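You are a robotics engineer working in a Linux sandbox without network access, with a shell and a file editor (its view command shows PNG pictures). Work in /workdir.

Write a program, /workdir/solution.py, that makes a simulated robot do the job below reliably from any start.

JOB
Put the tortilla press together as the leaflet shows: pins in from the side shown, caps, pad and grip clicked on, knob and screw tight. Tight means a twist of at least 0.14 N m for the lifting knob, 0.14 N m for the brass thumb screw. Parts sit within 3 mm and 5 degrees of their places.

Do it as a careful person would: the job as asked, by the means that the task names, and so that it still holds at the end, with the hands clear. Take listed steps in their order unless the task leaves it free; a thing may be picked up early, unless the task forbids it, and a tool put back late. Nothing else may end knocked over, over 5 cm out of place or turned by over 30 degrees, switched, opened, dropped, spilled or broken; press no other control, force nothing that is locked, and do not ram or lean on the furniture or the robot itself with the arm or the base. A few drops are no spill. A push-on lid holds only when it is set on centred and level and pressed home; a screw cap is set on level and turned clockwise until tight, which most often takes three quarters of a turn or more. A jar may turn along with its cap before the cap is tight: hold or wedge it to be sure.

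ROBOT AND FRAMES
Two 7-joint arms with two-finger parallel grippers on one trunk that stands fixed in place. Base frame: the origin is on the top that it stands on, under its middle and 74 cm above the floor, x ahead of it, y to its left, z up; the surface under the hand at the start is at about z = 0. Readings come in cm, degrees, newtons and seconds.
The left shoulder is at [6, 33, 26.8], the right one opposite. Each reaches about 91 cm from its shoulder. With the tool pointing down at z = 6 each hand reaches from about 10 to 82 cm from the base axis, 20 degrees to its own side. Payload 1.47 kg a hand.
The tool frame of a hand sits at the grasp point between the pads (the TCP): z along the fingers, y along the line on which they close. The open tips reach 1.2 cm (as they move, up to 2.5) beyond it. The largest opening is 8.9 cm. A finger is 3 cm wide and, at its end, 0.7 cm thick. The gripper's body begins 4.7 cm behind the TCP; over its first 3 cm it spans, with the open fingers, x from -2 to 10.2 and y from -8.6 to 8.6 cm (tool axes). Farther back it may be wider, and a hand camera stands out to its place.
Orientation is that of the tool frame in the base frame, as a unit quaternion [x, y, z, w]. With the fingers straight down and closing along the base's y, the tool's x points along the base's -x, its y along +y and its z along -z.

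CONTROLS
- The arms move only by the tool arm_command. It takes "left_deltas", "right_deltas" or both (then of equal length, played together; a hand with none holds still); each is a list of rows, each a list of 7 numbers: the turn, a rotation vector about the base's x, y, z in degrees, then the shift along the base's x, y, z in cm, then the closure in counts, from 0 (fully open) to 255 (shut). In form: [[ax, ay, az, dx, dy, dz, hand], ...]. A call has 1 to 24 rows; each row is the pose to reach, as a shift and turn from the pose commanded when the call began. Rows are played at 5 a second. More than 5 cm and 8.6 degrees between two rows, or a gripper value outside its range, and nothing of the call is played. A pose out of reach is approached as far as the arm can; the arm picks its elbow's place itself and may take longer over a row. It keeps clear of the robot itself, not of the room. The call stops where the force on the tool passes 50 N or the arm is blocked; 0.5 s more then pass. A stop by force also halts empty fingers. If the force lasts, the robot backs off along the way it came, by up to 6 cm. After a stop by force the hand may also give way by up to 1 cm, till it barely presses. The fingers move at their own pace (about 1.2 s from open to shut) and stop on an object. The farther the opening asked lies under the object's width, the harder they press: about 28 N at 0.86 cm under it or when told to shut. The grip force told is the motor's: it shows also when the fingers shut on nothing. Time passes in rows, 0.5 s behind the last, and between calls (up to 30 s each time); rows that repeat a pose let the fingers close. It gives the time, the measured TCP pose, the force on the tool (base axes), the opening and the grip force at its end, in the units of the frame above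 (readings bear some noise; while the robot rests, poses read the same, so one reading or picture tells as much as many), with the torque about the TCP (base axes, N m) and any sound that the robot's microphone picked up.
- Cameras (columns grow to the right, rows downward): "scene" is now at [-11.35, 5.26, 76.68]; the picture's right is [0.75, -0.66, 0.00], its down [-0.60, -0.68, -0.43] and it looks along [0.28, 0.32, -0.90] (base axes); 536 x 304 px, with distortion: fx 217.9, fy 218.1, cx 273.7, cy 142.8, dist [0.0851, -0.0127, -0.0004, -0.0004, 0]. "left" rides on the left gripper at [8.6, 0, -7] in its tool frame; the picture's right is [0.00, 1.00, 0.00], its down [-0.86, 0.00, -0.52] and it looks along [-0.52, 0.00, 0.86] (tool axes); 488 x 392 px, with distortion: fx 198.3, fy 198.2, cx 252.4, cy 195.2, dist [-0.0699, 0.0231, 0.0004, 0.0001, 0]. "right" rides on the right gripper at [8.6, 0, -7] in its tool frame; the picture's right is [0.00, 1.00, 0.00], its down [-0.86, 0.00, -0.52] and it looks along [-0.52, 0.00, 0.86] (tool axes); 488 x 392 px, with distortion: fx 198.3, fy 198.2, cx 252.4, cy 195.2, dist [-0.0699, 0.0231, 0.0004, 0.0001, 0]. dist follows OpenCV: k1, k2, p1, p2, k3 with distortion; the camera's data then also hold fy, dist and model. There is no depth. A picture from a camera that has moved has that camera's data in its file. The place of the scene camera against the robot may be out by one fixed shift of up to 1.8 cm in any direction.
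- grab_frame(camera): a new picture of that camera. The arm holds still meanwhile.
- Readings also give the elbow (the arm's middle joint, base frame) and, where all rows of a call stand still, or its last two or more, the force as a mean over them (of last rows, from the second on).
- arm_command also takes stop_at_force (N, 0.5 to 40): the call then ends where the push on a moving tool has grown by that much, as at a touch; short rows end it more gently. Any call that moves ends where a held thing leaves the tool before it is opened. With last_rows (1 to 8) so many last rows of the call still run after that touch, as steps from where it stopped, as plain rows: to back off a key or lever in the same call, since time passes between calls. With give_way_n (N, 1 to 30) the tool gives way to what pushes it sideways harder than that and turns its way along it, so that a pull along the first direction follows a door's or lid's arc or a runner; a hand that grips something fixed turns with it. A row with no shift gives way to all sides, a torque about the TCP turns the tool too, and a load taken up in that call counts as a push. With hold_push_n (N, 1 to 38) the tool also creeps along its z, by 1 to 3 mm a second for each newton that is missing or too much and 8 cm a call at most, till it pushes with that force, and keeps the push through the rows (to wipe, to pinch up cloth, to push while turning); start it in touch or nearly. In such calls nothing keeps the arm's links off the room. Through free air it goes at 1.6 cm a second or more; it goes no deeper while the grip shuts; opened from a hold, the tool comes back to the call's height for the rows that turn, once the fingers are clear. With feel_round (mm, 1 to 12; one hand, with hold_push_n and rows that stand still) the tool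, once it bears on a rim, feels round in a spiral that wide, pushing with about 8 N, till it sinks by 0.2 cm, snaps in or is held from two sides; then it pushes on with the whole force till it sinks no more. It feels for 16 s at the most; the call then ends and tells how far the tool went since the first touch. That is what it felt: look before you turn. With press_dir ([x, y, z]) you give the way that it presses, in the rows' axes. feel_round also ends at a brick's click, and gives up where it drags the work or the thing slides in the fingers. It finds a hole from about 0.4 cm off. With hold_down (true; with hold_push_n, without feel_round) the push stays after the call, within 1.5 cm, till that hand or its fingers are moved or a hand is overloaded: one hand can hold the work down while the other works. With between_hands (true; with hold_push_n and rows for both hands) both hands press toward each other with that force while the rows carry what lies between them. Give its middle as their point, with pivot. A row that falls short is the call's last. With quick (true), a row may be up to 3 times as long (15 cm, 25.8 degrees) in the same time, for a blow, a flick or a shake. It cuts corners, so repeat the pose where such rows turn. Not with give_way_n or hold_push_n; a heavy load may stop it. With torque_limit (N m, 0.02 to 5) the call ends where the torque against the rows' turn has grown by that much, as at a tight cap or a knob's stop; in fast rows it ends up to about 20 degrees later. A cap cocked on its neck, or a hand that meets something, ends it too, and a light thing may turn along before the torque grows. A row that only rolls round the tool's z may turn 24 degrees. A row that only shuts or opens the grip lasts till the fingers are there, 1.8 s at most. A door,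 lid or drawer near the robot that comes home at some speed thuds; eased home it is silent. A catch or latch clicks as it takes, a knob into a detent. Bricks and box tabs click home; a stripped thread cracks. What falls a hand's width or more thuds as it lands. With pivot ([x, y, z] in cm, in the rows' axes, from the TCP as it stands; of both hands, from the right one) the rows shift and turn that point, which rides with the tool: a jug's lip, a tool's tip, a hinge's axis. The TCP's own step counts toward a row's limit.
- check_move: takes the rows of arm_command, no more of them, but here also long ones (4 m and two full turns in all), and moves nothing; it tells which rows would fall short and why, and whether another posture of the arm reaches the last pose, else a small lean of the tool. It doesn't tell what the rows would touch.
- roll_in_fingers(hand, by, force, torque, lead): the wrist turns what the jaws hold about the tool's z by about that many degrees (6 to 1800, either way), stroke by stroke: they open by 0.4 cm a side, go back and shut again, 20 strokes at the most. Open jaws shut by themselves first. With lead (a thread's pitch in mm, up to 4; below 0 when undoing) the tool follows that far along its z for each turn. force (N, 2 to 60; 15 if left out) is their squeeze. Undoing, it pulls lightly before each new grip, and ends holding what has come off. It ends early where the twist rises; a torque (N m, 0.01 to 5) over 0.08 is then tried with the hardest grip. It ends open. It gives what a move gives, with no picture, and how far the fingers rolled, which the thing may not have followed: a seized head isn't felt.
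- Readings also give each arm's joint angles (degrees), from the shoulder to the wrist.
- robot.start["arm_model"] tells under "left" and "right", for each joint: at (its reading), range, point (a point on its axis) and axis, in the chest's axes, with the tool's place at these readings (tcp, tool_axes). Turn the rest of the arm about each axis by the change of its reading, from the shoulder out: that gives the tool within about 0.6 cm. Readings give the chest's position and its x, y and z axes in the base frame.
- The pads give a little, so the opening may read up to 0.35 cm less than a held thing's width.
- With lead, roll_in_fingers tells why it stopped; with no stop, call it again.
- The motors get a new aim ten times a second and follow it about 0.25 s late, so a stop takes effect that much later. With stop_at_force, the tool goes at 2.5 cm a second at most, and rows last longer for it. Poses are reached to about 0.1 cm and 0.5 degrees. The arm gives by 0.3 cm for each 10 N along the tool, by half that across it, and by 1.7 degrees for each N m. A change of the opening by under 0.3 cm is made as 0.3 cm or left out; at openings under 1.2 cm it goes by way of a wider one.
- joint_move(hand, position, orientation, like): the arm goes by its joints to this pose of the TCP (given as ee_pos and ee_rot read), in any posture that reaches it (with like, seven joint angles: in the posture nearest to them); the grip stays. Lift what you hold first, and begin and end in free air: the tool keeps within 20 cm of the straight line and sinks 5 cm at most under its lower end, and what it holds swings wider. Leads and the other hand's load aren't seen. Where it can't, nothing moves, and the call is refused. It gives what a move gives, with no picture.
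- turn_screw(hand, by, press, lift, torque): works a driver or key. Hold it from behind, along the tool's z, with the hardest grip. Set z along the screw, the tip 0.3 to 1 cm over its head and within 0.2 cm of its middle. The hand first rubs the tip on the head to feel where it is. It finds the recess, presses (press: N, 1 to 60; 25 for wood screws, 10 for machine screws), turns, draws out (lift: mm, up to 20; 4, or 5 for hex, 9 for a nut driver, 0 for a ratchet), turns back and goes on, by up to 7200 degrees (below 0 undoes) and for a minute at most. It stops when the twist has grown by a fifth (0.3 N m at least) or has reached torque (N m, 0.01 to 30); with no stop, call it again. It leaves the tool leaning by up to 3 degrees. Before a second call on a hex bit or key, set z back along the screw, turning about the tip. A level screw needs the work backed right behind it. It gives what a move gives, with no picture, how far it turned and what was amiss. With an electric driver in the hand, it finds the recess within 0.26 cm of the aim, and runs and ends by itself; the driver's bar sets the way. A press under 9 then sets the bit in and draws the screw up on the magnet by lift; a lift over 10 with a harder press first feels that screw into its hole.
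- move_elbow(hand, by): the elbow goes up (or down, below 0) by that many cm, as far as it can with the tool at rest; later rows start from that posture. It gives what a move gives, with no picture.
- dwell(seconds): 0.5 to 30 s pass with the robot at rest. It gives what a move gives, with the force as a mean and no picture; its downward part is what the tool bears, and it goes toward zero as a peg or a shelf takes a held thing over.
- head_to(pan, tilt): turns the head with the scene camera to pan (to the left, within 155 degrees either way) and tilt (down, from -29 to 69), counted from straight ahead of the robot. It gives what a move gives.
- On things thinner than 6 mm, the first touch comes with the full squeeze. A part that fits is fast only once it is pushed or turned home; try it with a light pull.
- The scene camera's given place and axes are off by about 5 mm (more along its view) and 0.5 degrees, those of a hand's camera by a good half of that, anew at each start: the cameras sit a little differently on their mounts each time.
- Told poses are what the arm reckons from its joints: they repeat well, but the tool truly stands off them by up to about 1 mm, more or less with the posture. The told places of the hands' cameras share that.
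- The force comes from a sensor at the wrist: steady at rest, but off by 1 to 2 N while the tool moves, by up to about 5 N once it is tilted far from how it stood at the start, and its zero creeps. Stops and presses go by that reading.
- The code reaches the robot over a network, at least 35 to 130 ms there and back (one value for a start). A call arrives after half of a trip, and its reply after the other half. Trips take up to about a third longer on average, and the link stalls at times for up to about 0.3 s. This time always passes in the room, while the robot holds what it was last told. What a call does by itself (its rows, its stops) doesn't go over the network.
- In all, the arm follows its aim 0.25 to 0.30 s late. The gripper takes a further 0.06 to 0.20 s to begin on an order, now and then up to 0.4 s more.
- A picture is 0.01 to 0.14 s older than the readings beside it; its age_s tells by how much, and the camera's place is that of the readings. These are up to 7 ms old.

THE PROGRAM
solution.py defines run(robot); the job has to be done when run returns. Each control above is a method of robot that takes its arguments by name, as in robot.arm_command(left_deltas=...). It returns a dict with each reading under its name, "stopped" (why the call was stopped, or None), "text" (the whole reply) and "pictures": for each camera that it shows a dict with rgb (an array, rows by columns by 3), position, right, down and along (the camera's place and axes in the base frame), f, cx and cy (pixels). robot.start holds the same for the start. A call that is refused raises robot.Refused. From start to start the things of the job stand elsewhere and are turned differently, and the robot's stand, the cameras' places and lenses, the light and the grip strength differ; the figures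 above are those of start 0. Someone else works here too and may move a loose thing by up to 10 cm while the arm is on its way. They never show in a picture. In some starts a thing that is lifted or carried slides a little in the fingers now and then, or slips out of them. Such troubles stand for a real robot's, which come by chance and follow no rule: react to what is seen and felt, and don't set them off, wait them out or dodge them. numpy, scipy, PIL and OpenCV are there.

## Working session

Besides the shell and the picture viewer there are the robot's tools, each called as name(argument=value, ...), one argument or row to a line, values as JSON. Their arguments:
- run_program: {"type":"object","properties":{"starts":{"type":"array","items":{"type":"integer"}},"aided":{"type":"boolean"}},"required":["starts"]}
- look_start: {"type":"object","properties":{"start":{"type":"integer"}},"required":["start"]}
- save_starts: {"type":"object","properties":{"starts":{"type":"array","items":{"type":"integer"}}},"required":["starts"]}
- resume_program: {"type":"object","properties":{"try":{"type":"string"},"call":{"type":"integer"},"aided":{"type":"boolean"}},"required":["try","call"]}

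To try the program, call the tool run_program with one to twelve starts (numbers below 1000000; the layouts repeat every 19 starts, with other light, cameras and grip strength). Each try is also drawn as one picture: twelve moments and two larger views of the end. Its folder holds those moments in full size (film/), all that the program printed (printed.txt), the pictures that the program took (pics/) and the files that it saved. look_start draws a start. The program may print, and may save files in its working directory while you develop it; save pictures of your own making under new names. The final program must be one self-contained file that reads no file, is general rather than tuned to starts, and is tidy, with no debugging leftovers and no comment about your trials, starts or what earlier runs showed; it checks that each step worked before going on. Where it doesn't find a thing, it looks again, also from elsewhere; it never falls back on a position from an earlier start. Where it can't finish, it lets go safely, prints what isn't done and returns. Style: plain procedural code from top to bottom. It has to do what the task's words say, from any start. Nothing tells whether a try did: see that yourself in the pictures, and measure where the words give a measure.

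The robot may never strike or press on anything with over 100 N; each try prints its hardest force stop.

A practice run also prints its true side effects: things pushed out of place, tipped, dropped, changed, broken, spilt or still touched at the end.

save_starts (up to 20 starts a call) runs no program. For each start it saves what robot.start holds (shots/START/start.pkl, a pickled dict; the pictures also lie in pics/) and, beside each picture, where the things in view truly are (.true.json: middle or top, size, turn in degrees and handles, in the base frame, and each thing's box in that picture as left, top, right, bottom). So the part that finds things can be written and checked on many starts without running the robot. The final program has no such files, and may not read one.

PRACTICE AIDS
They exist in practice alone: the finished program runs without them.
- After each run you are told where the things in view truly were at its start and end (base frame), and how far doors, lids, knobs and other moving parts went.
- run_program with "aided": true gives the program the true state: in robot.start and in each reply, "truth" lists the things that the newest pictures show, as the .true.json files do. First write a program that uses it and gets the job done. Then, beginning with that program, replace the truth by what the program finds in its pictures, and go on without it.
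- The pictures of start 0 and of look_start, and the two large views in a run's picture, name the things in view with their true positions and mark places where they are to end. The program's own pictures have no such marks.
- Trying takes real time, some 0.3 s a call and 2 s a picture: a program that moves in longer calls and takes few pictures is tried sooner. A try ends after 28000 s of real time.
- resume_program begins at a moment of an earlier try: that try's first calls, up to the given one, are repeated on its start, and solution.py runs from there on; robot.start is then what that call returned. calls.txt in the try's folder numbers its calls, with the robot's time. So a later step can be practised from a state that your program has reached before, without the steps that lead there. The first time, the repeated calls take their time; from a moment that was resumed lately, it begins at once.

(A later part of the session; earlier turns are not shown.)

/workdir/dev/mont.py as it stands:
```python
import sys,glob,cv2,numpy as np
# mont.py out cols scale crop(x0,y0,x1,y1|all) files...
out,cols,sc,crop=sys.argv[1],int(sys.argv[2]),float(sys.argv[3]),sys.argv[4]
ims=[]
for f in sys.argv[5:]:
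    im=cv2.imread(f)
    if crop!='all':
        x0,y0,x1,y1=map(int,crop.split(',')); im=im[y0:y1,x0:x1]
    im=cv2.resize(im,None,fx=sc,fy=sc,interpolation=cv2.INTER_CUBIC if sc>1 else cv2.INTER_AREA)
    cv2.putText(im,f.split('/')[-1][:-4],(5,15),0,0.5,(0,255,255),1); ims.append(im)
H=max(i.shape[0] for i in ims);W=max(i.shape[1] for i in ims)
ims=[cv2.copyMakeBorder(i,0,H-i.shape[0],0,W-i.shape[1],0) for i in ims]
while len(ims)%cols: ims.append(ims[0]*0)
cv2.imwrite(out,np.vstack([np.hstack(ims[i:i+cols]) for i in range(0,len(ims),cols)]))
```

```bash
cd /workdir && sed -n 332,430p solution.py; sed -n 982,1063p solution.py; sed -n 1650,1700p solution.py
```

```text
    return {"camera": camera, "tool": tool_frame, "gap": opening, "hand": (finger_shapes(opening), tool_frame),
            "rgb": picture["rgb"], "soft": cv2.GaussianBlur(picture["rgb"].astype(np.float32), (0, 0), 0.7),
            "focal": np.array([picture["f"], picture.get("fy", picture["f"])]),
            "centre": np.array([picture["cx"], picture["cy"]]),
            "dist": np.array(picture.get("dist", np.zeros(5)), float), "robot": robot_parts, "loads": loads}


def eye_of(view):
    return view["tool"] @ MOUNT[view["camera"]]


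def pixels(view, local):
    """Where points that are given in the camera's axes show in its picture."""
    k1, k2, p1, p2, k3 = view["dist"]
    depth = np.maximum(local[..., 2], 0.05)
    x, y = np.clip(local[..., 0] / depth, -2, 2), np.clip(local[..., 1] / depth, -2, 2)
    r = x * x + y * y
    radial = 1 + r * (k1 + r * (k2 + r * k3))
    bent = np.stack([x * radial + 2 * p1 * x * y + p2 * (r + 2 * x * x),
                     y * radial + 2 * p2 * x * y + p1 * (r + 2 * y * y)], axis=-1)
    return view["centre"] + view["focal"] * bent


def project(view, points):
    return pixels(view, at(inverse(eye_of(view)), points))


def sample(image, uv):
    uv = np.asarray(uv, np.float32)
    rows = uv.reshape(-1, uv.shape[-2], 2)
    values = cv2.remap(image, rows, None, cv2.INTER_LINEAR, borderMode=cv2.BORDER_REPLICATE)
    return values.reshape(uv.shape[:-1] + image.shape[2:])


def in_picture(view, uv, margin=3):
    height, width = view["rgb"].shape[:2]
    return (uv[..., 0] > margin) & (uv[..., 0] < width - 1 - margin) & (uv[..., 1] > margin) & (uv[..., 1] < height - 1 - margin)


def edge_offsets(view, uv, normals, reach):
    """Offset along each normal to the likeliest colour edge within reach (pixels), and that edge's strength."""
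    steps = np.arange(-reach - 1.5, reach + 1.51, 0.5)
    across = uv[:, None] + steps[:, None] * normals[:, None]
    along = (normals[:, ::-1] * [1, -1])[:, None]
    profile = sum(sample(view["soft"], across + k * along) for k in (-1.0, 0.0, 1.0)) / 3
    level = (profile[:, 2:] + profile[:, :-2]).mean(axis=2) / 2
    slope = np.linalg.norm(profile[:, 2:] - profile[:, :-2], axis=2) / np.sqrt(level + 25) * 10
    before, middle, after = slope[:, :-2], slope[:, 1:-1], slope[:, 2:]
    where = steps[2:-2] + 0.25 * (after - before) / np.maximum(2 * middle - before - after, 1e-6)
    worth = np.minimum(middle, 30) * np.exp(-1.5 * (where / (reach + 0.5)) ** 2) * ((middle >= before) & (middle > after))
    rows, best = np.arange(len(uv)), worth.argmax(axis=1)
    found = worth[rows, best] > 0
    return np.where(found, where[rows, best], 0.0), np.where(found, middle[rows, best], 0.0)


# ---------------------------------------------------------------- fitting shapes to pictures

# How freely a fit may shift (cm) and turn (radians) a part, along and about the axes of its pivot.
ON_FLOOR = np.array([1.0, 1.0, 0.03, 0.003, 0.003, 0.2])
ANYHOW = np.array([1.0, 1.0, 0.6, 0.2, 0.2, 0.2])
AS_TAKEN = np.array([0.1, 0.03, 0.005, 0.001, 0.001, 0.005])
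SLID = np.array([0.05, 0.03, 0.3, 0.001, 0.004, 0.005])
IN_PLACE = np.array([0.4, 0.4, 0.08, 0.003, 0.003, 0.015])
ON_AXIS = np.array([0.08, 0.08, 0.4, 0.02, 0.02, 0.001])
HINGED = np.array([0.12, 0.12, 0.06, 0.005, 0.005, 0.03])
# How far (pixels) the rounds of a fit look for edges.
WIDE, NARROW = (8, 6, 4, 3, 2, 1.5), (4, 3, 2, 1.5)
# Fresh starts for a fit that may have caught the wrong edges.
NEARBY = [flat(*start) for start in ((0, 0, 0), (0.7, 0, 0), (-0.7, 0, 0), (0, 0.7, 0), (0, -0.7, 0), (0, 0, 4), (0, 0, -4))]


def seen_edges(view, part, T, others=()):
    """The edge points of a part at T that a view shows: in the part's axes, in pixels, and their normals there."""
    eye = eye_of(view)
    local = inverse(eye) @ T
    origin = at(inverse(T), eye[:3, 3])
    points, along = edges_from(part, origin)
    keep = in_picture(view, pixels(view, at(local, points))) & (at(local, points)[:, 2] > 2)
    points, along = points[keep], along[keep]
    for other, place in [(part, T), view["hand"], *others]:
        keep = ~hidden_by(other, at(inverse(place), eye[:3, 3]), at(inverse(place) @ T, points))
        points, along = points[keep], along[keep]
    uv = pixels(view, at(local, points))
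    direction = pixels(view, at(local, points + 0.01 * along)) - uv
    return points, uv, unit(direction)[:, ::-1] * [1, -1]


def slopes(view, local, points, uv, normals):
    """How the points move along their normals for each small shift and turn of their frame."""
    moved = [pixels(view, at(local @ nudge(step), points)) for step in np.eye(6) * 1e-4]
    return np.column_stack([np.sum((m - uv) * normals, axis=1) for m in moved]) / 1e-4


def edge_weights(offsets, strengths, reach):
    return np.clip((strengths - 2.5) / 10, 0, 1) / (1 + (offsets / (0.3 * reach)) ** 2)


def fit(part, T, views, freedom, pivot, reaches, others=(), held=False):
    """Moves a part's frame till its edges lie on those of the pictures. Gives the frame and the share that do.
    cost = np.where((lean < 67) & (roll < 0.52), (lean / 30) ** 2 + (roll / 0.3) ** 2 + 0.4 * (hand not in BUSY), np.inf)
    for failed_hand, T in FAILED:
        if failed_hand == hand:
            near = ramp(np.linalg.norm(tools[:, :2, 3] - T[:2, 3], axis=1), 6, 2)
            cost += near * (1.5 + 7 * ramp(abs(tools[:, :3, :3] - T[:3, :3]).max(axis=(1, 2)), 0.6, 0.1))
    live = np.flatnonzero(np.isfinite(cost))
    fingers = spread(tools[live], np.vstack([finger_points(opening) for opening in openings]))
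    clear = headroom(fingers, exact)
    live, fingers, clear = live[clear > 0.08], fingers[clear > 0.08], clear[clear > 0.08]
    body = spread(tools[live], body_points(max(openings)))
    above, beside = headroom(body, padded), np.minimum(room_from_robot(hand, body), room_from_robot(hand, fingers))
    extra = 2 * ramp(clear, 0.3, 0.08) + 1.2 * (headroom(fingers, narrow) < 0) + 0.4 * (headroom(fingers, padded) < 0)
    extra += ramp(above, 2.5, 0.6) + 2 * ramp(beside, 2.5, 0)
    extra += 8 * (strange[cells(fingers)] * (fingers[..., 2] < 3)).mean(axis=1) + 4 * (strange[cells(body)] * ramp(body[..., 2], 14, 4)).max(axis=1)
    cost[live] += np.where((above > 0.6) & (beside > 0), extra, np.inf)
    total, live = np.full(len(tools), np.inf), live[np.argsort(cost[live])[:limit]]
    live = live[np.isfinite(cost[live])]
    if len(live):
        q, reached = postures(hand, np.concatenate([tools[live], raised(tools[live], HOVER)]))
        elbow_to_wall = SHOULDER[hand][1] + LINKS[2, 2] * np.sin(np.radians(q[:, 1])) - WORLD["board"][1, 3] + SIDE_WALL
        reached &= elbow_to_wall > 10
        awkward = 1.5 * ramp(q[:, 3], 170, 178) + 5 * ramp(q[:, 3], 70, 30) + abs(q[:, 2]) / 15
        awkward += ramp(abs(q[:, 6]), 140, 171) + abs(q[:, 6]) / 500
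        total[live] = cost[live] + np.where(reached, awkward, np.inf).reshape(2, -1).max(axis=0)
    return total


def placing_strain(name, hand, goals, tools, fitting):
    """What speaks against bringing a part to each goal with each grasp, as a table of grasps by goals."""
    kind, maps = kind_of(name), obstacles(name, *family(name))
    stages = [np.eye(4)]
    if fitting and kind in THREADED:
        stages += [FIRST_TURN]
    if fitting and kind in ("pin", "cap", "grip"):
        stages += [frame(Z * back) for back in np.arange(LEAD_IN[kind], 0, -2.7)]
    costs = [strain(hand, ((goals @ stage)[None] @ tools[:, None]).reshape(-1, 4, 4), (WIDTH[kind], WIDTH[kind] + 1.2)[:1 if count else 2], maps)
             for count, stage in enumerate(stages)]
    return np.max(costs, axis=0).reshape(len(tools), len(goals))


def taking_strain(name, hand, starts, tools):
    """What speaks against taking a part at each start with each grasp, as a table of grasps by starts."""
    openings = WIDTH[kind_of(name)], OPENING[kind_of(name)]
    return strain(hand, (starts[None] @ tools[:, None]).reshape(-1, 4, 4), openings, obstacles(name), 6000).reshape(len(tools), len(starts))


def best_way(name, start, goals, fitting, extra=0.0, hands=HANDS):
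    """The hand, grasp, start frame and goal frame that bring a part from its start to one of some goals, or None."""
    starts, ways = spins(name, start), []
    tools, costs = grasps(kind_of(name), fitting)
    for hand in hands if len(goals) else ():
        taking = taking_strain(name, hand, starts, tools)
        usable = np.flatnonzero(np.isfinite(taking.min(axis=1)))
        if len(usable):
            placing = placing_strain(name, hand, goals, tools[usable], fitting) + extra
            total = costs[usable] + taking[usable].min(axis=1) + placing.min(axis=1)
            best = total.argmin()
            ways.append({"cost": total[best], "hand": hand, "grasp": tools[usable[best]], "fitting": fitting,
                         "start": starts[taking[usable[best]].argmin()], "goal": goals[placing[best].argmin()]})
    return cheapest(ways)


def cheapest(ways):
    return min((way for way in ways if way and np.isfinite(way["cost"])), key=lambda way: way["cost"], default=None)


def way_to_seat(name, start):
    return best_way(name, start, spins(name, seat_of(name)), True)


def seat_is_open(name):
    """Whether either hand could bring a part to its seat."""
    goals, tools = spins(name, seat_of(name)), grasps(kind_of(name), True)[0]
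    return any(np.isfinite(placing_strain(name, hand, goals, tools, True).min()) for hand in HANDS)


def free_spots(name, count):
    """Points of the bare table with room to set a part down, the handiest first."""
    radius = np.linalg.norm((CORNERS[kind_of(name)] - MIDDLE[kind_of(name)])[:, :2 if kind_of(name) in HANDLES else 3], axis=1).max()
    free = ROOM["bare"] & ~footprint(all_but(name), 0.5) & (GRID[..., 1] > WORLD["board"][1, 3] - 18)
    spare = cv2.distanceTransform(free.astype(np.uint8), cv2.DIST_L2, 5) * CELL - radius
    left, right, trunk = (np.linalg.norm(GRID - centre[:2], axis=-1) for centre in (SHOULDER["left"], SHOULDER["right"], np.zeros(2)))
        move(hand, shifted(tool(hand), -0.8 * unit(shift)))
        move(hand, backed(hand, tool(hand), 4.0), 1.0)
        put(name, shifted(WORLD[name], shift - 0.8 * unit(shift)))
        forget(name)
    return bool(way)


def make_room(gain=1.5):
    """Slides the base to where the hands have more room, if there is such a place: by its lugs while it is light."""
    places, costs = roomier_places((0, -8, 8, -16, 16), gain)
    way = best_way("base", WORLD["base"], places, False, costs)
    if ("plate" in BEARER or not way) and shove("base", *roomier_places((0,), gain)) or not way:
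        return
    hand, held = way["hand"], grasp("base", way)
    goal = way["goal"] @ inverse(held)
    move(hand, shifted(tool(hand), 0.25 * Z))
    push(hand, shifted(goal, Z * (tool(hand)[2, 3] - goal[2, 3])), 28, 0.5)
    move(hand, shifted(tool(hand), -0.2 * Z))
    set_gap(hand, OPENING["base"])
    put("base", tool(hand) @ held)
    move(hand, shifted(tool(hand), 6 * Z))
    forget("base")


def free_up(name):
    """Shoves a part that is hard to take to a handier place, or the base away from it. Tells whether there was a way to."""
    if shove(name, *handier_places(name)):
        return True
    on_table = at(WORLD[name], CORNERS[kind_of(name)])[:, 2].min() < BOARD_TOP + 0.5
    beside = within(name, {"base": WORLD["base"]}, 1.75)
    return kind_of(name) in RESTS and on_table and beside and shove("base", *roomier_places((0,), -8.0))


def fetch(name):
    """Takes a part in a way that gets it to its seat, or at least nearer to that."""
    if not seat_is_open(name):
        make_room(0.0)
        raise Trouble("there is no room to fit the %s" % name)
    way = way_to_seat(name, WORLD[name])
    if not way or way["cost"] > 8:
        way = cheapest([way, way_by_table(name, WORLD[name])])
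    overhead = {other: WORLD[other] for other in family("base") if kind_of(other) in ("pin", "cap")}
    if name not in BEARER and (not way or way["cost"] > 21 or within(name, overhead, 0.25)) and free_up(name):
        return
    if not way:
        lose(name, "can't be taken")
    hand, held = way["hand"], grasp(name, way)
    del WORLD[name]
    LOAD.update(name=name, hand=hand, way=way, taken=held, frame=held, misses=0, lay=tool(hand) @ held, cradled=BEARER.pop(name, None))
    if push(hand, lifted(hand, tool(hand), 1.5 * Z), 10, 0.5) > 0.5:
        move(hand, LOAD["lay"] @ inverse(held), 0.5)
```

```bash
cd /workdir && P=runs/059_start136/pics; python3 dev/mont.py v/a.png 4 0.75 all $P/316_*.png $P/318_*.png $P/320_*.png $P/322_*.png $P/324_*.png $P/329_*.png $P/331_*.png $P/337_*.png $P/339_*.png $P/352_*.png $P/358_*.png $P/362_*.png $P/364_*.png $P/394_*.png $P/396_*.png $P/398_*.png; sed -n 295,316p runs/059_start136/calls.txt
```

```text
295 681.0 s grab_frame
296 682.4 s arm_command
297 683.8 s arm_command
298 683.9 s grab_frame
299 687.6 s arm_command
300 688.6 s arm_command
301 690.3 s joint_move
302 692.2 s arm_command
303 693.8 s arm_command
304 693.9 s grab_frame
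305 695.9 s arm_command
306 697.5 s arm_command
307 697.6 s grab_frame
308 699.7 s arm_command
309 701.1 s arm_command
310 701.2 s grab_frame
311 705.7 s arm_command
312 707.4 s joint_move
313 711.0 s arm_command
314 711.1 s grab_frame
315 713.5 s arm_command
316 713.6 s grab_frame[ WARN:0@0.021] global loadsave.cpp:275 findDecoder imread_('runs/059_start136/pics/320_*.png'): can't open/read file: check file path/integrity
Traceback (most recent call last):
  File "/workdir/dev/mont.py", line 9, in <module>
    im=cv2.resize(im,None,fx=sc,fy=sc,interpolation=cv2.INTER_CUBIC if sc>1 else cv2.INTER_AREA)
cv2.error: OpenCV(4.12.0) /io/opencv/modules/imgproc/src/resize.cpp:4208: error: (-215:Assertion failed) !ssize.empty() in function 'resize'
```

View /workdir/v/a.png

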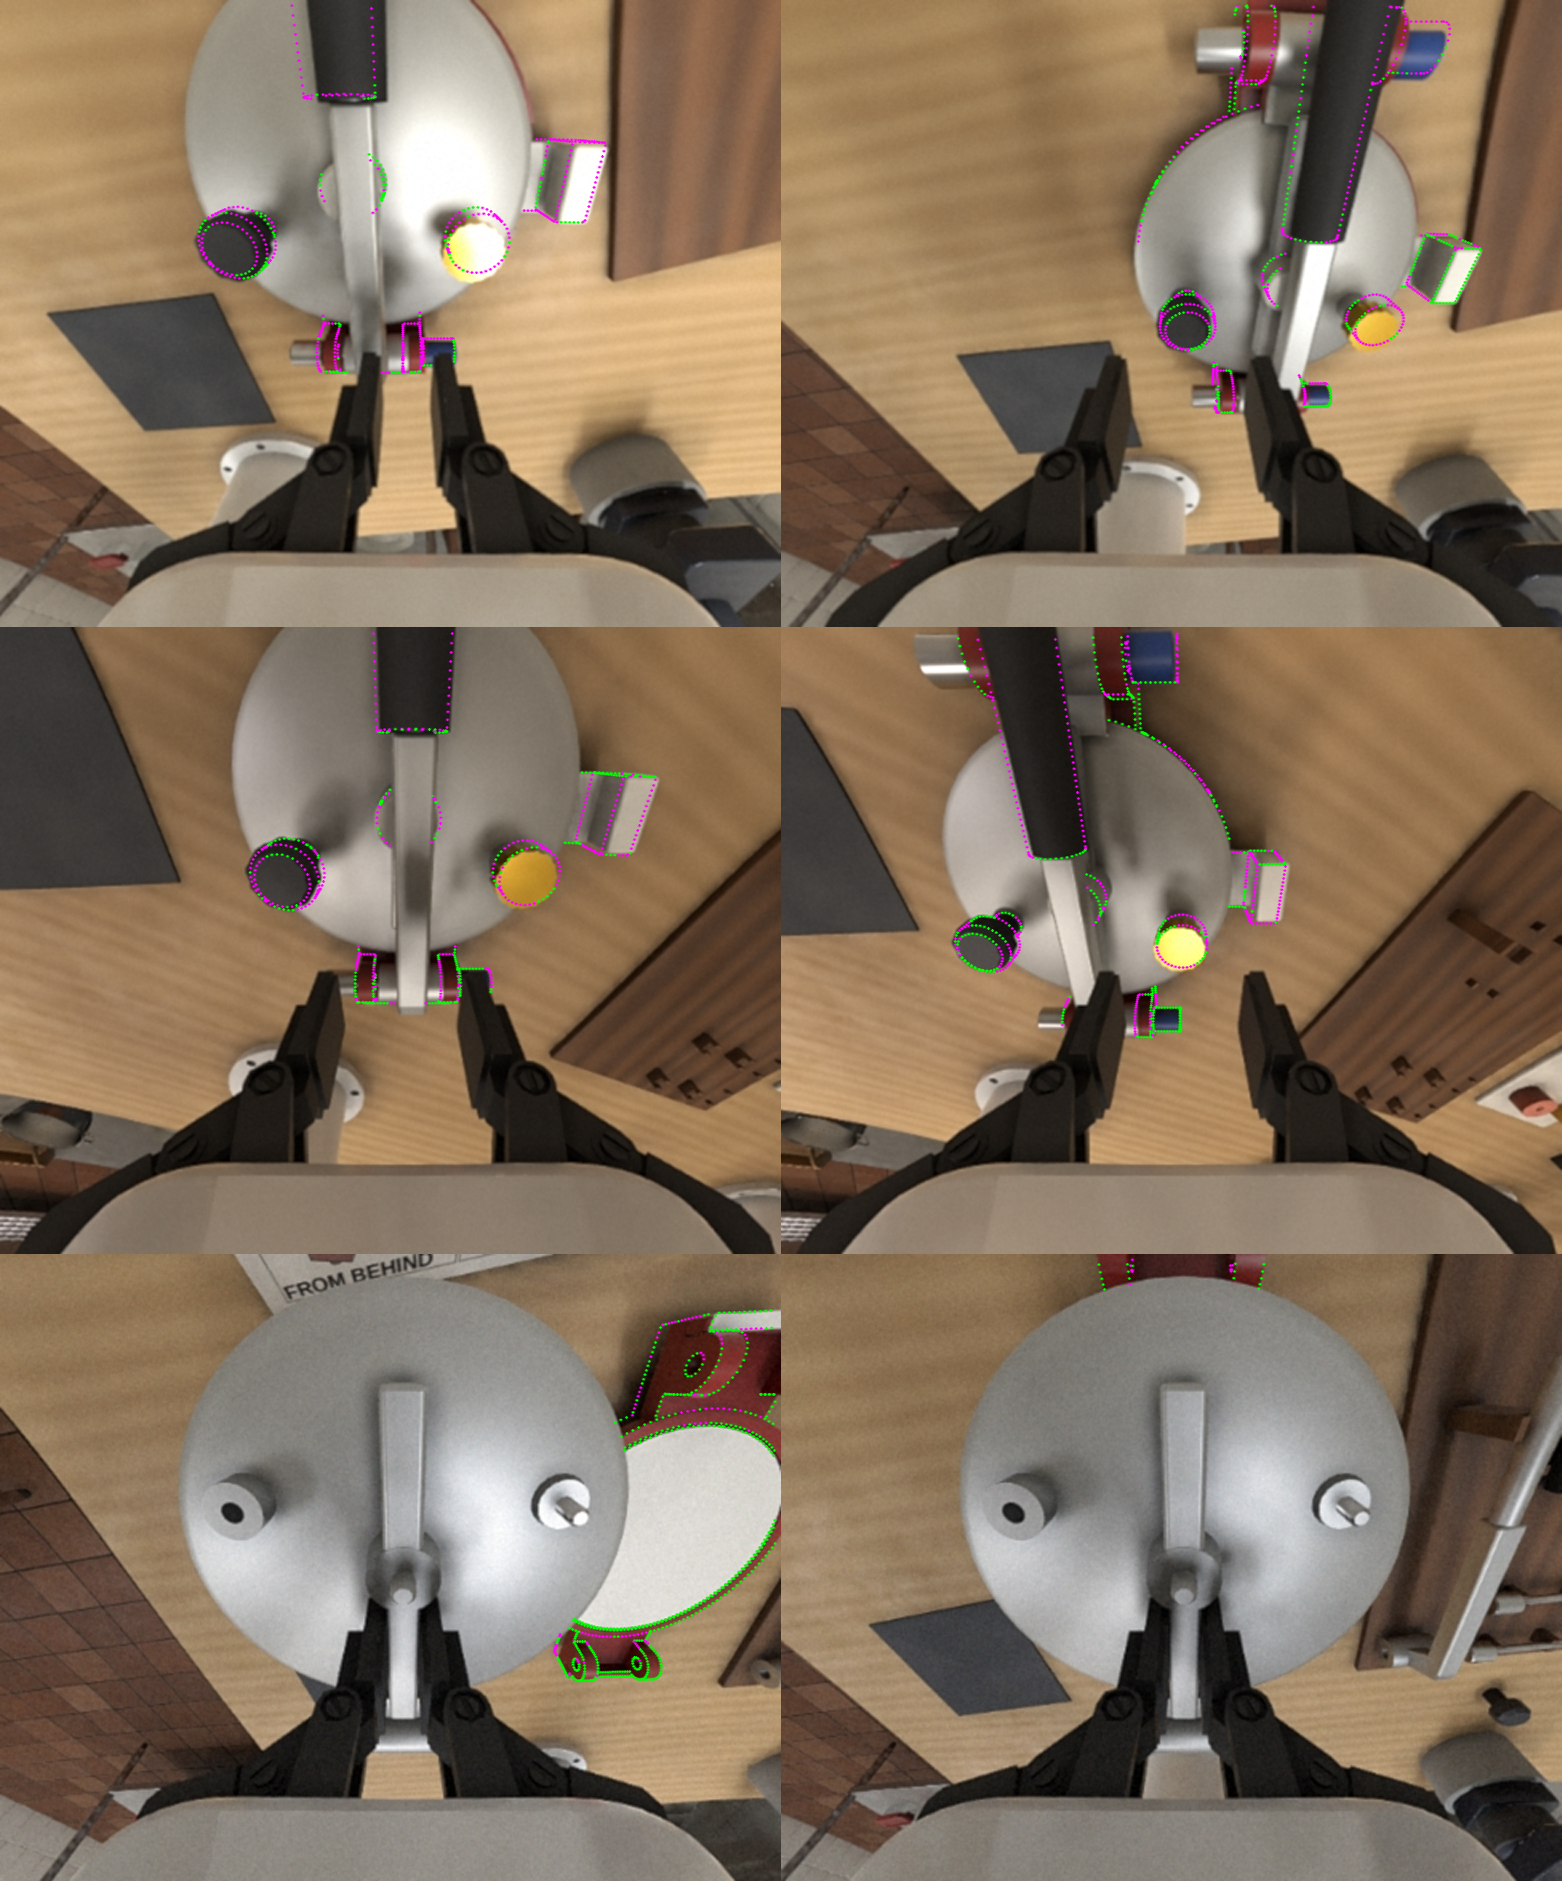

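```bash
cd /workdir && P=runs/059_start136/pics; ls $P | grep png | tr '\n' ' '; echo; grep grab runs/059_start136/calls.txt | awk '{printf "%s:%s ", $1, $2}'; echo;  cat $P/310_left.json | head -40
```

```text
000_left.png 000_right.png 000_scene.png 005_right.png 008_right.png 012_right.png 016_left.png 020_left.png 023_left.png 027_left.png 029_left.png 037_left.png 039_left.png 049_left.png 053_left.png 055_left.png 064_left.png 066_left.png 068_left.png 077_left.png 080_left.png 084_left.png 086_left.png 093_left.png 095_left.png 109_left.png 113_left.png 116_left.png 129_left.png 132_left.png 134_left.png 136_left.png 139_left.png 141_left.png 145_left.png 147_left.png 160_left.png 163_left.png 165_left.png 167_left.png 169_left.png 172_left.png 174_left.png 176_left.png 186_left.png 188_left.png 194_left.png 213_right.png 218_right.png 220_right.png 229_left.png 231_left.png 238_left.png 240_left.png 250_left.png 262_left.png 264_left.png 266_left.png 271_left.png 273_left.png 280_left.png 282_left.png 291_left.png 302_left.png 304_left.png 307_left.png 310_left.png 316_right.png 318_right.png 322_right.png 325_right.png 328_right.png 332_right.png 335_right.png 338_right.png 344_left.png 348_left.png 351_left.png 355_left.png 357_left.png 359_left.png 361_left.png 363_left.png 365_left.png 371_right.png 373_right.png 379_right.png 381_right.png 395_right.png 401_left.png 405_left.png 407_left.png 413_right.png 417_right.png 422_right.png 428_left.png 431_left.png 434_left.png 438_left.png 440_left.png 442_left.png 447_right.png 450_right.png 453_right.png 459_left.png 462_left.png 465_left.png 467_left.png 471_left.png 473_left.png 478_right.png 481_right.png 484_right.png 490_left.png 493_left.png 496_left.png 500_left.png 502_left.png 504_left.png 509_right.png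 512_right.png 515_right.png 521_left.png 524_left.png 527_left.png 530_left.png 534_left.png 536_left.png 538_left.png 541_left.png 543_left.png 548_right.png 551_right.png 554_right.png 562_left.png 565_left.png 568_left.png 570_left.png 575_left.png 577_left.png 582_right.png 585_right.png 588_right.png 596_left.png 599_left.png 602_left.png 605_left.png 609_left.png 611_left.png 618_right.png 621_right.png 626_right.png 632_left.png 635_left.png 638_left.png 643_left.png 647_left.png 649_left.png 654_right.png 657_right.png 660_right.png 666_left.png 669_left.png 672_left.png 674_left.png 679_left.png 681_left.png 686_right.png 689_right.png 692_right.png 698_left.png 701_left.png 704_left.png 708_left.png 712_left.png 714_left.png 720_right.png 723_right.png 726_right.png 732_left.png 735_left.png 738_left.png 742_left.png 746_left.png 748_left.png 753_right.png 756_right.png 760_right.png 768_left.png 771_left.png 774_left.png 776_left.png 780_left.png 782_left.png 787_right.png 790_right.png 793_right.png 801_left.png 805_left.png 808_left.png 812_left.png 816_left.png 818_left.png 825_right.png 828_right.png 833_right.png 839_left.png 842_left.png 845_left.png 847_left.png 852_left.png 854_left.png 859_right.png 862_right.png 865_right.png 871_left.png 874_left.png 877_left.png 
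4:10.4 7:13.7 10:16.9 13:26.4 16:30.1 19:33.6 22:67.7 24:69.1 30:78.5 32:81.2 40:91.8 43:96.6 45:98.0 52:109.0 54:110.5 56:113.3 63:124.3 66:126.9 69:132.5 71:133.9 77:142.9 79:145.7 90:163.1 94:171.3 96:172.7 108:190.4 110:193.0 112:197.5 114:201.2 116:203.8 118:208.3 121:237.8 123:239.1 135:260.9 137:263.4 139:267.9 141:271.8 143:274.3 145:278.9 147:281.6 149:283.0 158:294.0 160:296.6 166:308.0 183:344.4 187:349.6 189:354.1 197:374.4 199:375.7 205:385.0 207:387.8 217:400.7 228:415.3 230:418.0 232:422.6 236:433.1 238:434.5 245:446.4 247:449.0 255:459.7 264:618.5 266:622.9 268:625.5 271:631.8 277:651.2 279:652.6 283:657.1 285:659.9 288:665.4 292:677.2 295:681.0 298:683.9 304:693.9 307:697.6 310:701.2 314:711.1 316:713.6 318:718.2 320:723.3 322:725.9 324:730.4 329:765.4 331:766.7 337:776.1 339:778.7 352:802.3 358:815.4 362:820.4 364:825.0 370:836.8 373:842.2 378:847.4 384:856.8 387:860.5 390:863.9 394:872.9 396:875.5 398:880.0 402:889.8 405:893.1 408:896.0 414:907.0 417:910.5 420:914.0 422:920.5 426:925.9 428:930.4 432:939.8 435:943.5 438:946.4 444:956.2 447:959.8 450:963.3 454:971.6 456:974.1 458:978.7 462:989.0 465:994.3 468:997.1 474:1006.6 477:1010.2 480:1013.7 483:1022.0 487:1027.6 489:1032.1 491:1038.0 493:1040.5 495:1045.0 500:1059.7 503:1063.0 506:1066.0 514:1079.3 517:1083.1 520:1086.6 522:1094.3 526:1099.8 528:1104.4 533:1119.0 536:1122.7 539:1125.8 547:1138.4 550:1141.9 553:1145.5 555:1153.2 559:1158.5 561:1163.1 568:1180.4 571:1185.5 576:1191.1 582:1201.1 585:1204.6 588:1208.2 592:1218.6 596:1223.4 598:1227.9 603:1242.1 606:1245.6 609:1248.6 615:1259.6 618:1263.3 621:1266.8 623:1274.5 627:1280.0 629:1284.6 634:1299.3 637:1303.1 640:1306.2 646:1316.4 649:1319.9 652:1323.4 656:1333.7 660:1338.6 662:1343.1 667:1358.0 670:1363.1 673:1366.0 679:1376.2 682:1379.7 685:1383.2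 689:1393.3 693:1398.2 695:1402.7 700:1417.4 703:1420.9 706:1423.9 714:1437.3 717:1440.8 720:1444.3 722:1451.6 726:1458.6 728:1463.1 733:1477.7 736:1481.5 739:1484.2 747:1496.7 750:1500.2 753:1503.8 757:1513.9 761:1518.8 763:1523.3 770:1540.6 773:1545.8 778:1551.5 784:1561.3 787:1564.9 790:1568.4 792:1576.0 796:1581.3 798:1585.8 803:1600.5 806:1603.8 809:1606.7 815:1617.8 818:1621.3 821:1624.8 
{"position": [9.14, 12.65, 20.66], "right": [0.0004, 1.0, -0.0076], "down": [0.9329, 0.0023, 0.3603], "along": [0.3603, -0.0072, -0.9328], "f": 198.3, "cx": 252.4, "cy": 195.2, "fy": 198.2, "dist": [-0.0699, 0.0231, 0.0004, 0.0001, 0], "model": "radial", "age_s": 0.037}
```

```bash
cd /workdir && P=runs/059_start136/pics; python3 dev/mont.py v/a.png 4 0.8 all $P/355_*.png $P/357_*.png $P/359_*.png $P/361_*.png $P/363_*.png $P/365_*.png $P/371_*.png $P/373_*.png $P/379_*.png $P/381_*.png $P/395_*.png $P/401_*.png $P/405_*.png $P/407_*.png $P/438_*.png $P/440_*.png
```

```text
(no output)
```

View /workdir/v/a.png

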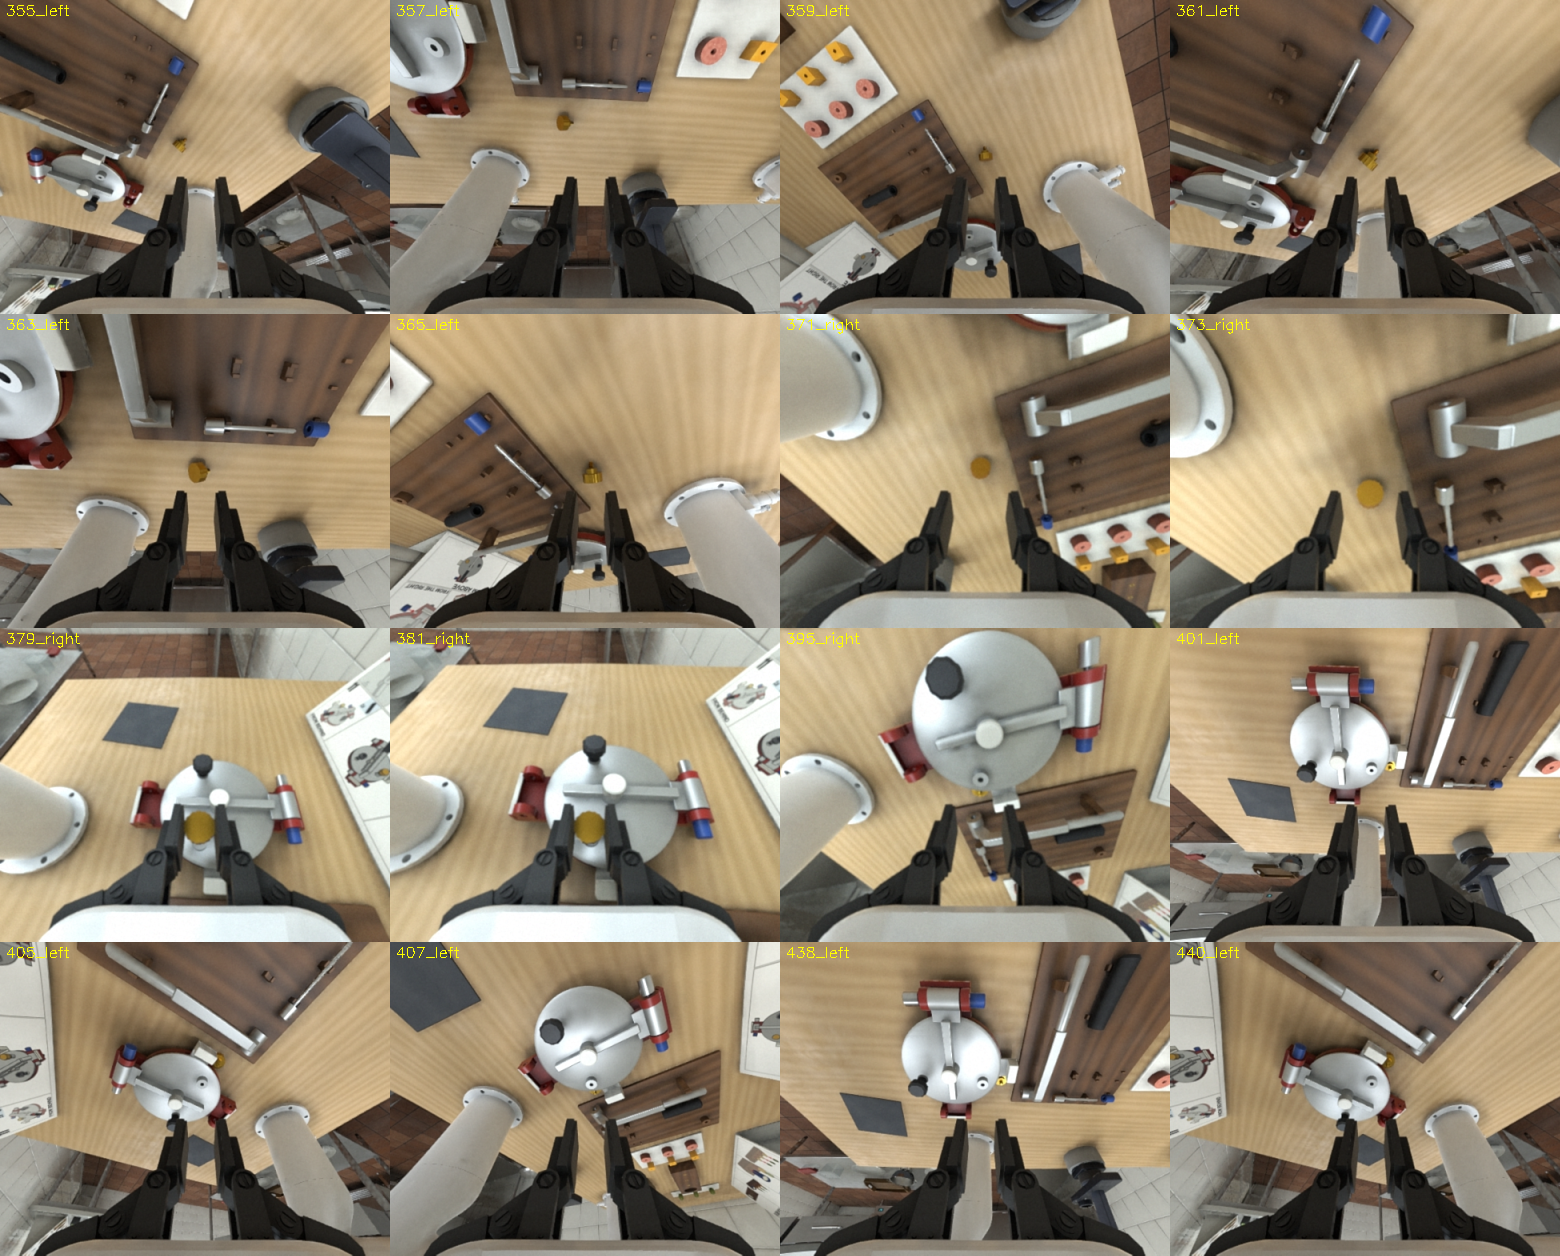

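save_starts(
  starts=[136,129],
)

```text
shots/136: start.pkl, pics/000_scene.true.json, pics/000_right.true.json, pics/000_left.true.json
shots/129: start.pkl, pics/000_scene.true.json, pics/000_right.true.json, pics/000_left.true.json
```

```bash
cd /workdir && P=runs/059_start136/pics; python3 dev/mont.py v/a.png 4 3 190,140,320,290 $P/357_*.png $P/361_*.png $P/363_*.png $P/365_*.png $P/371_*.png $P/373_*.png $P/379_*.png $P/381_*.png $P/395_*.png $P/401_*.png $P/405_*.png $P/407_*.png; cat dev/rl.py; cat dev/ov.py; cat dev/x.py
```

```text
"""Offline access to the views of a logged run: R=Run('026_start1'); v=R.view(191) restores the state and gives the view."""
import pickle,glob,sys,time,copy,os
for f in sorted(glob.glob('/workdir/src/[a-y]_*.py')): exec(open(f).read())
np.set_printoptions(precision=2, suppress=True, linewidth=200)
TN={'base':'press base','board':'parts board','liner':'press liner','plate':'top plate','pad':'lever pad','knob':'lifting knob','screw':'brass thumb screw','lever':'press lever','grip':'lever grip','pin':'hinge pin','cap':'pin cap'}
def ps(T): return '%s x%.1f z%s'%(T[:3,3],heading(T[:3,0]),np.round(T[:3,2],3))
def terr(name,T):
    if T is None: return ''
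    k=kind_of(name); ts=[t for t in (NOW.get('truth') or []) if t['name']==TN[k]]
    if not ts: return ''
    m=middle_of(name,T); t=min(ts,key=lambda t:np.linalg.norm(m-t['centre']))
    if k in RESTS: return 'ERR %s tilt %.0f/%s'%(m-t['centre'],angle(T[:3,2],Z),t['tilt'])
    return 'ERR %s yaw %.1f'%(m-t['centre'],wrap(heading(T[:3,0])-t['yaw']))
def restore(st):
    st=copy.deepcopy(st)
    for T in st['WORLD'].values(): T[:3,:3]=Rotation.from_matrix(T[:3,:3]).as_matrix()
    for k,v in st.items():
        g=globals()[k]
        if isinstance(g,list): g[:]=v
        else: g.clear(); g.update(v)
class Run:
    def __init__(s,name):
        s.dir='/workdir/runs/'+name; d=pickle.load(open(s.dir+'/log.pkl','rb'))
        s.views={v['call']:v for v in d['views']}; s.files=dict(zip(s.views,sorted((f for f in glob.glob(s.dir+'/pics/*.png') if not os.path.basename(f).startswith('000')),key=lambda f:int(os.path.basename(f).split('_')[0])))); s.states=d['states']
        s.room={k:(v.astype(np.float32) if v.dtype.kind=='f' else v) for k,v in d['ROOM'].items()}; ROOM.update(s.room)
        s.mount=None; m={}
        for h in HANDS:
            cs=[c for c in sorted(s.views) if s.views[c]['camera']==h][:3]
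            if len(cs)==3:
                v0=s.views[cs[0]]; MOUNT[h]=inverse(v0['tool'])@v0['told']; m[h]=fit_mount([s.view(c,False) for c in cs])[0]
        s.mount=m; MOUNT.update(m)
    def state(s,call):
        ROOM.update(s.room); restore([st for st in s.states if st[0]<=call][-1][2]); MOUNT.update(s.mount)
    def view(s,call,state=True):
        m=s.views[call]; st=m['state']
        if state: ROOM.update(s.room); restore(st); MOUNT.update(s.mount)
        rgb=cv2.imread(s.files[call])[:,:,::-1].copy()
        L=st['LOAD']; loads=[(shape_of(L['name']),m['tool']@L['frame'])] if L else []
        pic=dict(rgb=rgb,position=m['told'][:3,3],right=m['told'][:3,0],down=m['told'][:3,1],along=m['told'][:3,2],f=m['focal'][0],fy=m['focal'][1],cx=m['centre'][0],cy=m['centre'][1],dist=m['dist'])
        return make_view(pic,m['camera'],m['tool'],m['gap'],robot_shapes(m['joints'],m['camera']),loads)
def overlay(v,things,sc=2,held=()):
    """things: names in WORLD or (name,T)"""
    im=cv2.resize(v['rgb'][:,:,::-1],None,fx=sc,fy=sc,interpolation=cv2.INTER_CUBIC)
    for th in things:
        n,T=(th,WORLD[th]) if isinstance(th,str) else th
        isload=LOAD and LOAD['name']==n
        p,uv,nr=seen_edges(v,shape_of(n),T,[] if isload else (neighbours(n,T) if n in WORLD else [])+v['loads'])
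        if len(p)<2: continue
        off,st=edge_offsets(v,uv,nr,1.5); ok=(abs(off)<1.1)&(st>4)
        for u,o in zip(uv,ok): cv2.circle(im,tuple(int(round(x*16)) for x in (u+.5)*sc-.5),12,(0,255,0) if o else (255,0,255),-1,cv2.LINE_AA,4)
    return im
def grid(ims,cols,out):
    H=max(i.shape[0] for i in ims);W=max(i.shape[1] for i in ims)
    ims=[cv2.copyMakeBorder(i,0,H-i.shape[0],0,W-i.shape[1],0) for i in ims]
    while len(ims)%cols: ims.append(ims[0]*0)
    cv2.imwrite(out,np.vstack([np.hstack(ims[i:i+cols]) for i in range(0,len(ims),cols)]))
def crop(im,v,point,half,sc):
    u=project(v,[point])[0]*sc; x,y=int(u[0]),int(u[1]); h=int(half*sc)
    im=cv2.copyMakeBorder(im,h,h,h,h,0); x=min(max(x,0),im.shape[1]-2*h); y=min(max(y,0),im.shape[0]-2*h)
    return im[y:y+2*h,x:x+2*h]
def checks(R):
    """(part name, view calls) of each check_bearer in the log"""
    out=[];cur=[];name=None;skip=False
    for l in open(R.dir+'/log.txt'):
        w=l.split()
        if len(w)<4 or not w[0].isdigit(): continue
        if w[2]=='==': name=' '.join(w[4:]); cur=[]; skip=False
        elif w[2] in ('find','fetch'): skip=True
        elif w[2]=='look': cur.append(int(w[0]))
        elif w[2]=='closed': cur=[]
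        elif w[2:4]==['refit','base'] and not skip and cur: out.append((name,list(cur),w[4]=='True'))
    return out
def true_frame(name):
    t=[t for t in NOW.get('truth') or [] if t['name']==TN[kind_of(name)]]
    if not t: return None
    T=flat(0,0,t[0]['yaw']); T[:2,3]=np.array(t[0]['centre'][:2])-at(T,MIDDLE[name])[:2]; return T
"""ov.py out cols scale run:call:name,name ..."""
exec(open('/workdir/dev/rl.py').read())
ims=[]
for a in sys.argv[4:]:
    r,c,n=a.split(':'); R=Run(r); v=R.view(int(c))
    th=[x for x in n.split(',') if x in WORLD]+([(LOAD['name'],load_frame())] if LOAD and 'L' in n.split(',') else [])
    ims.append(overlay(v,th,float(sys.argv[3])))
grid(ims,int(sys.argv[2]),'/workdir/v/'+sys.argv[1]+'.png')


# ======================================================== development logger
import pickle, time, traceback, copy
np.set_printoptions(precision=2, suppress=True, linewidth=200)
TN={'base':'press base','board':'parts board','liner':'press liner','plate':'top plate','pad':'lever pad','knob':'lifting knob','screw':'brass thumb screw','lever':'press lever','grip':'lever grip','pin':'hinge pin','cap':'pin cap'}
_LOG=open('log.txt','w'); _N=[0]; _VIEWS=[]; _STATES=[]; _DEPTH=[0]
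def log(*a):
    print('%4d %6.1f'%(_N[0],NOW.get('clock',0)),'  '*_DEPTH[0]+' '.join(str(x) for x in a),file=_LOG,flush=True)
def ps(T): return '%s x%.1f z%s'%(T[:3,3],heading(T[:3,0]),np.round(T[:3,2],3))
def terr(name,T):
    if T is None: return ''
    k=kind_of(name); ts=[t for t in (NOW.get('truth') or []) if t['name']==TN[k]]
    if not ts: return ''
    m=middle_of(name,T); t=min(ts,key=lambda t:np.linalg.norm(m-t['centre']))
    if k in RESTS: return 'ERR %s tilt %.0f/%s'%(m-t['centre'],angle(T[:3,2],Z),t['tilt'])
    yaw=heading(T[:3,0])
    return 'ERR %s yaw %.1f'%(m-t['centre'],wrap(yaw-t['yaw']))
_STD=('clock','left_','right_','chest','head pan','stops so far','hardest press','left joints allow','right joints allow','stopped','truth'); _HARD=['']
class _Spy:
    def __init__(s,r): s._r=r; s.start=r.start; s.Refused=r.Refused
    def __getattr__(s,n):
        f=getattr(s._r,n)
        def g(**k):
            _N[0]+=1
            try: r=f(**k)
            except s._r.Refused as e:
                log('REFUSED',n,str(e)[:200]); raise
            if n=='grab_frame':
                if 'truth' in r: NOW['truth']=r['truth']
                return r
            h=k.get('hand') or ('left' if 'left_deltas' in k else 'right')
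            ex=[l for l in r['text'].split('\n') if l and not l.startswith(_STD)]
            for l in r['text'].split('\n'):
                if l.startswith('hardest press') and l!=_HARD[0]: _HARD[0]=l; print(l)
                elif 'leant' in l: print(l)
            F=np.array(r[h+'_force'])
            if r['stopped'] or ex or np.linalg.norm(F)>4 or n!='arm_command':
                log('.',n[:5],h[0],r[h+'_ee_pos'],'F',F,'gap',r[h+'_finger_gap'],(r['stopped'] or '')[:70],ex or '','t=%.1f'%r['clock'])
            return r
        return g
def _wrap(fn,before=None,after=None,indent=False):
    f=globals()[fn]
    def g(*a,**k):
        if before: log(before(*a,**k))
        _DEPTH[0]+=indent; t0=time.process_time()
        try: r=f(*a,**k)
        finally: _DEPTH[0]-=indent
        if after:
            s=after(r,*a,**k)
            if s: log(s+(' cpu %.1f'%(time.process_time()-t0) if time.process_time()-t0>1 else ''))
        return r
    globals()[fn]=g
def _state(): return copy.deepcopy(dict(WORLD=WORLD,BEARER=BEARER,MOUNT=MOUNT,LOAD=LOAD,LOST=LOST,DONE=DONE,FAILED=FAILED,BUSY=BUSY,CLOSURE=CLOSURE,INSPECTED=INSPECTED,LAID=LAID,WOOD=WOOD,NOW={k:v for k,v in NOW.items() if k not in ('robot','pictures','arm_model')}))
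def _looked(v,hand):
    _VIEWS.append(dict(call=_N[0],camera=hand,told=v['tool']@MOUNT[hand],focal=v['focal'],centre=v['centre'],dist=v['dist'],tool=v['tool'],gap=v['gap'],joints={h:joints_of(h) for h in HANDS},state=_state()))
    return 'look %s %s'%(hand,ps(tool(hand)))
def _work(name):
    _STATES.append((_N[0],name,_state())); return '== work_on '+name
def _way(w): return w and '%s cost %.1f start-tool %s goal-tool %s'%(w['hand'],w['cost'],ps(w['start']@w['grasp']),ps(w['goal']@w['grasp']))
_wrap('look',after=_looked)
_wrap('work_on',before=_work,indent=True)
_wrap('fit_mount',after=lambda r,v:'mount %s share %.2f'%(r[0][:3,3]-[8.6,0,-7],r[1]))
_wrap('search',after=lambda r,n,*a:'search %s mark %.2f %s %s'%(n,r[0],r[1] is not None and ps(r[1]),terr(n,r[1])))
_wrap('way_to_seat',after=lambda r,n,s:_DEPTH[0]<=2 and 'way_to_seat %s'%_way(r))
_wrap('way_by_table',after=lambda r,n,s:'way_by_table %s'%_way(r),indent=True)
_wrap('roomier_places',after=lambda r,*a:'roomier %s from %s cramp %.1f'%(len(r[0]) and '%s %.1f'%(ps(r[0][0]),r[1][0]),ps(WORLD['base']),cramping(WORLD['base'][None])[0]))
_wrap('way_to_shove',after=lambda r,n,*a:'way_to_shove %s %s'%(n,r and '%s %.1f %s -> %s'%(r['hand'],r['cost'],ps(r['start']),r['end'][:3,3])))
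_wrap('push',after=lambda r,h,g,l,*a:'push left %.2f lim %s at %s'%(r,l,tool(h)[:3,3]))
_wrap('travel',after=lambda r,h,g:'travelled %s %s q%s'%(h,ps(tool(h)),joints_of(h).round(0)))
_wrap('out_of_seat',after=lambda r,n,*a:'out_of_seat %s %.2f'%(n,r))
_wrap('close_at',after=lambda r,h,g,n:'closed on %s gap %.2f at %s'%(n,gap(h),ps(tool(h))))
_wrap('let_go',after=lambda r,h,o:'let go')
_LAST={}
_fit=fit
def fit(name,T,views,*a,**k):
    r=_fit(name,T,views,*a,**k); _LAST.setdefault('shares',[]).append(r[1]); return r
_judged=judged
def judged(*a,**k):
    r=_judged(*a,**k); _LAST.setdefault('marks',[]).append(r[0]); return r
def _clear(f):
    def g(*a,**k):
        _LAST.clear(); return f(*a,**k)
    return g
for _n in ('refit','check_loose','check_load'): globals()[_n]=_clear(globals()[_n])
_wrap('refit',after=lambda r,n,v,*a,**k:'refit %s %s share %.2f col %.2f %s %s'%(n,r,max(_LAST['shares']),colour_match(n,WORLD[n],v),ps(WORLD[n]),terr(n,WORLD[n])))
_wrap('check_loose',after=lambda r,n,v:'loose %s mark %.2f %s %s'%(n,max(_LAST['marks']),ps(WORLD[n]),terr(n,WORLD[n])))
_wrap('check_load',after=lambda r,v:'load share %.2f n%d moved %s turned %s %s'%(max(_LAST['shares']),len(_LAST['shares']),middle_of(LOAD['name'],LOAD['frame'])-middle_of(LOAD['name'],LOAD['taken']),rotation_between(LOAD['taken'],LOAD['frame']).round(1),terr(LOAD['name'],load_frame()))+' TAKEN '+terr(LOAD['name'],tool(LOAD['hand'])@LOAD['taken'])+' s0 %.2f'%_LAST['shares'][0])
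_wrap('lose',before=lambda n,w:'LOSE %s %s marks %s'%(n,w,np.round(max(_LAST.get('marks',[0])),2)))
for _n in ('find','fetch','deliver','set_down','make_room','clear_away'): _wrap(_n,before=lambda *a,_n=_n:_n+' '+' '.join(map(str,a)),indent=True)
_print=print
def print(*a,**k):
    if 'file' not in k: log('PRINT',*a); _print('[%d %.0f]'%(_N[0],NOW.get('clock',0)),*a)
    else: _print(*a,**k)
_run=run
def run(robot):
    try: _run(_Spy(robot))
    except Exception:
        print(traceback.format_exc()[-1200:])
    finally:
        pickle.dump(dict(views=_VIEWS,states=_STATES,ROOM={k:(v.astype(np.float16) if v.dtype.kind=='f' else v) for k,v in ROOM.items()}),open('log.pkl','wb'))
        print('cpu %.0f'%time.process_time())
```

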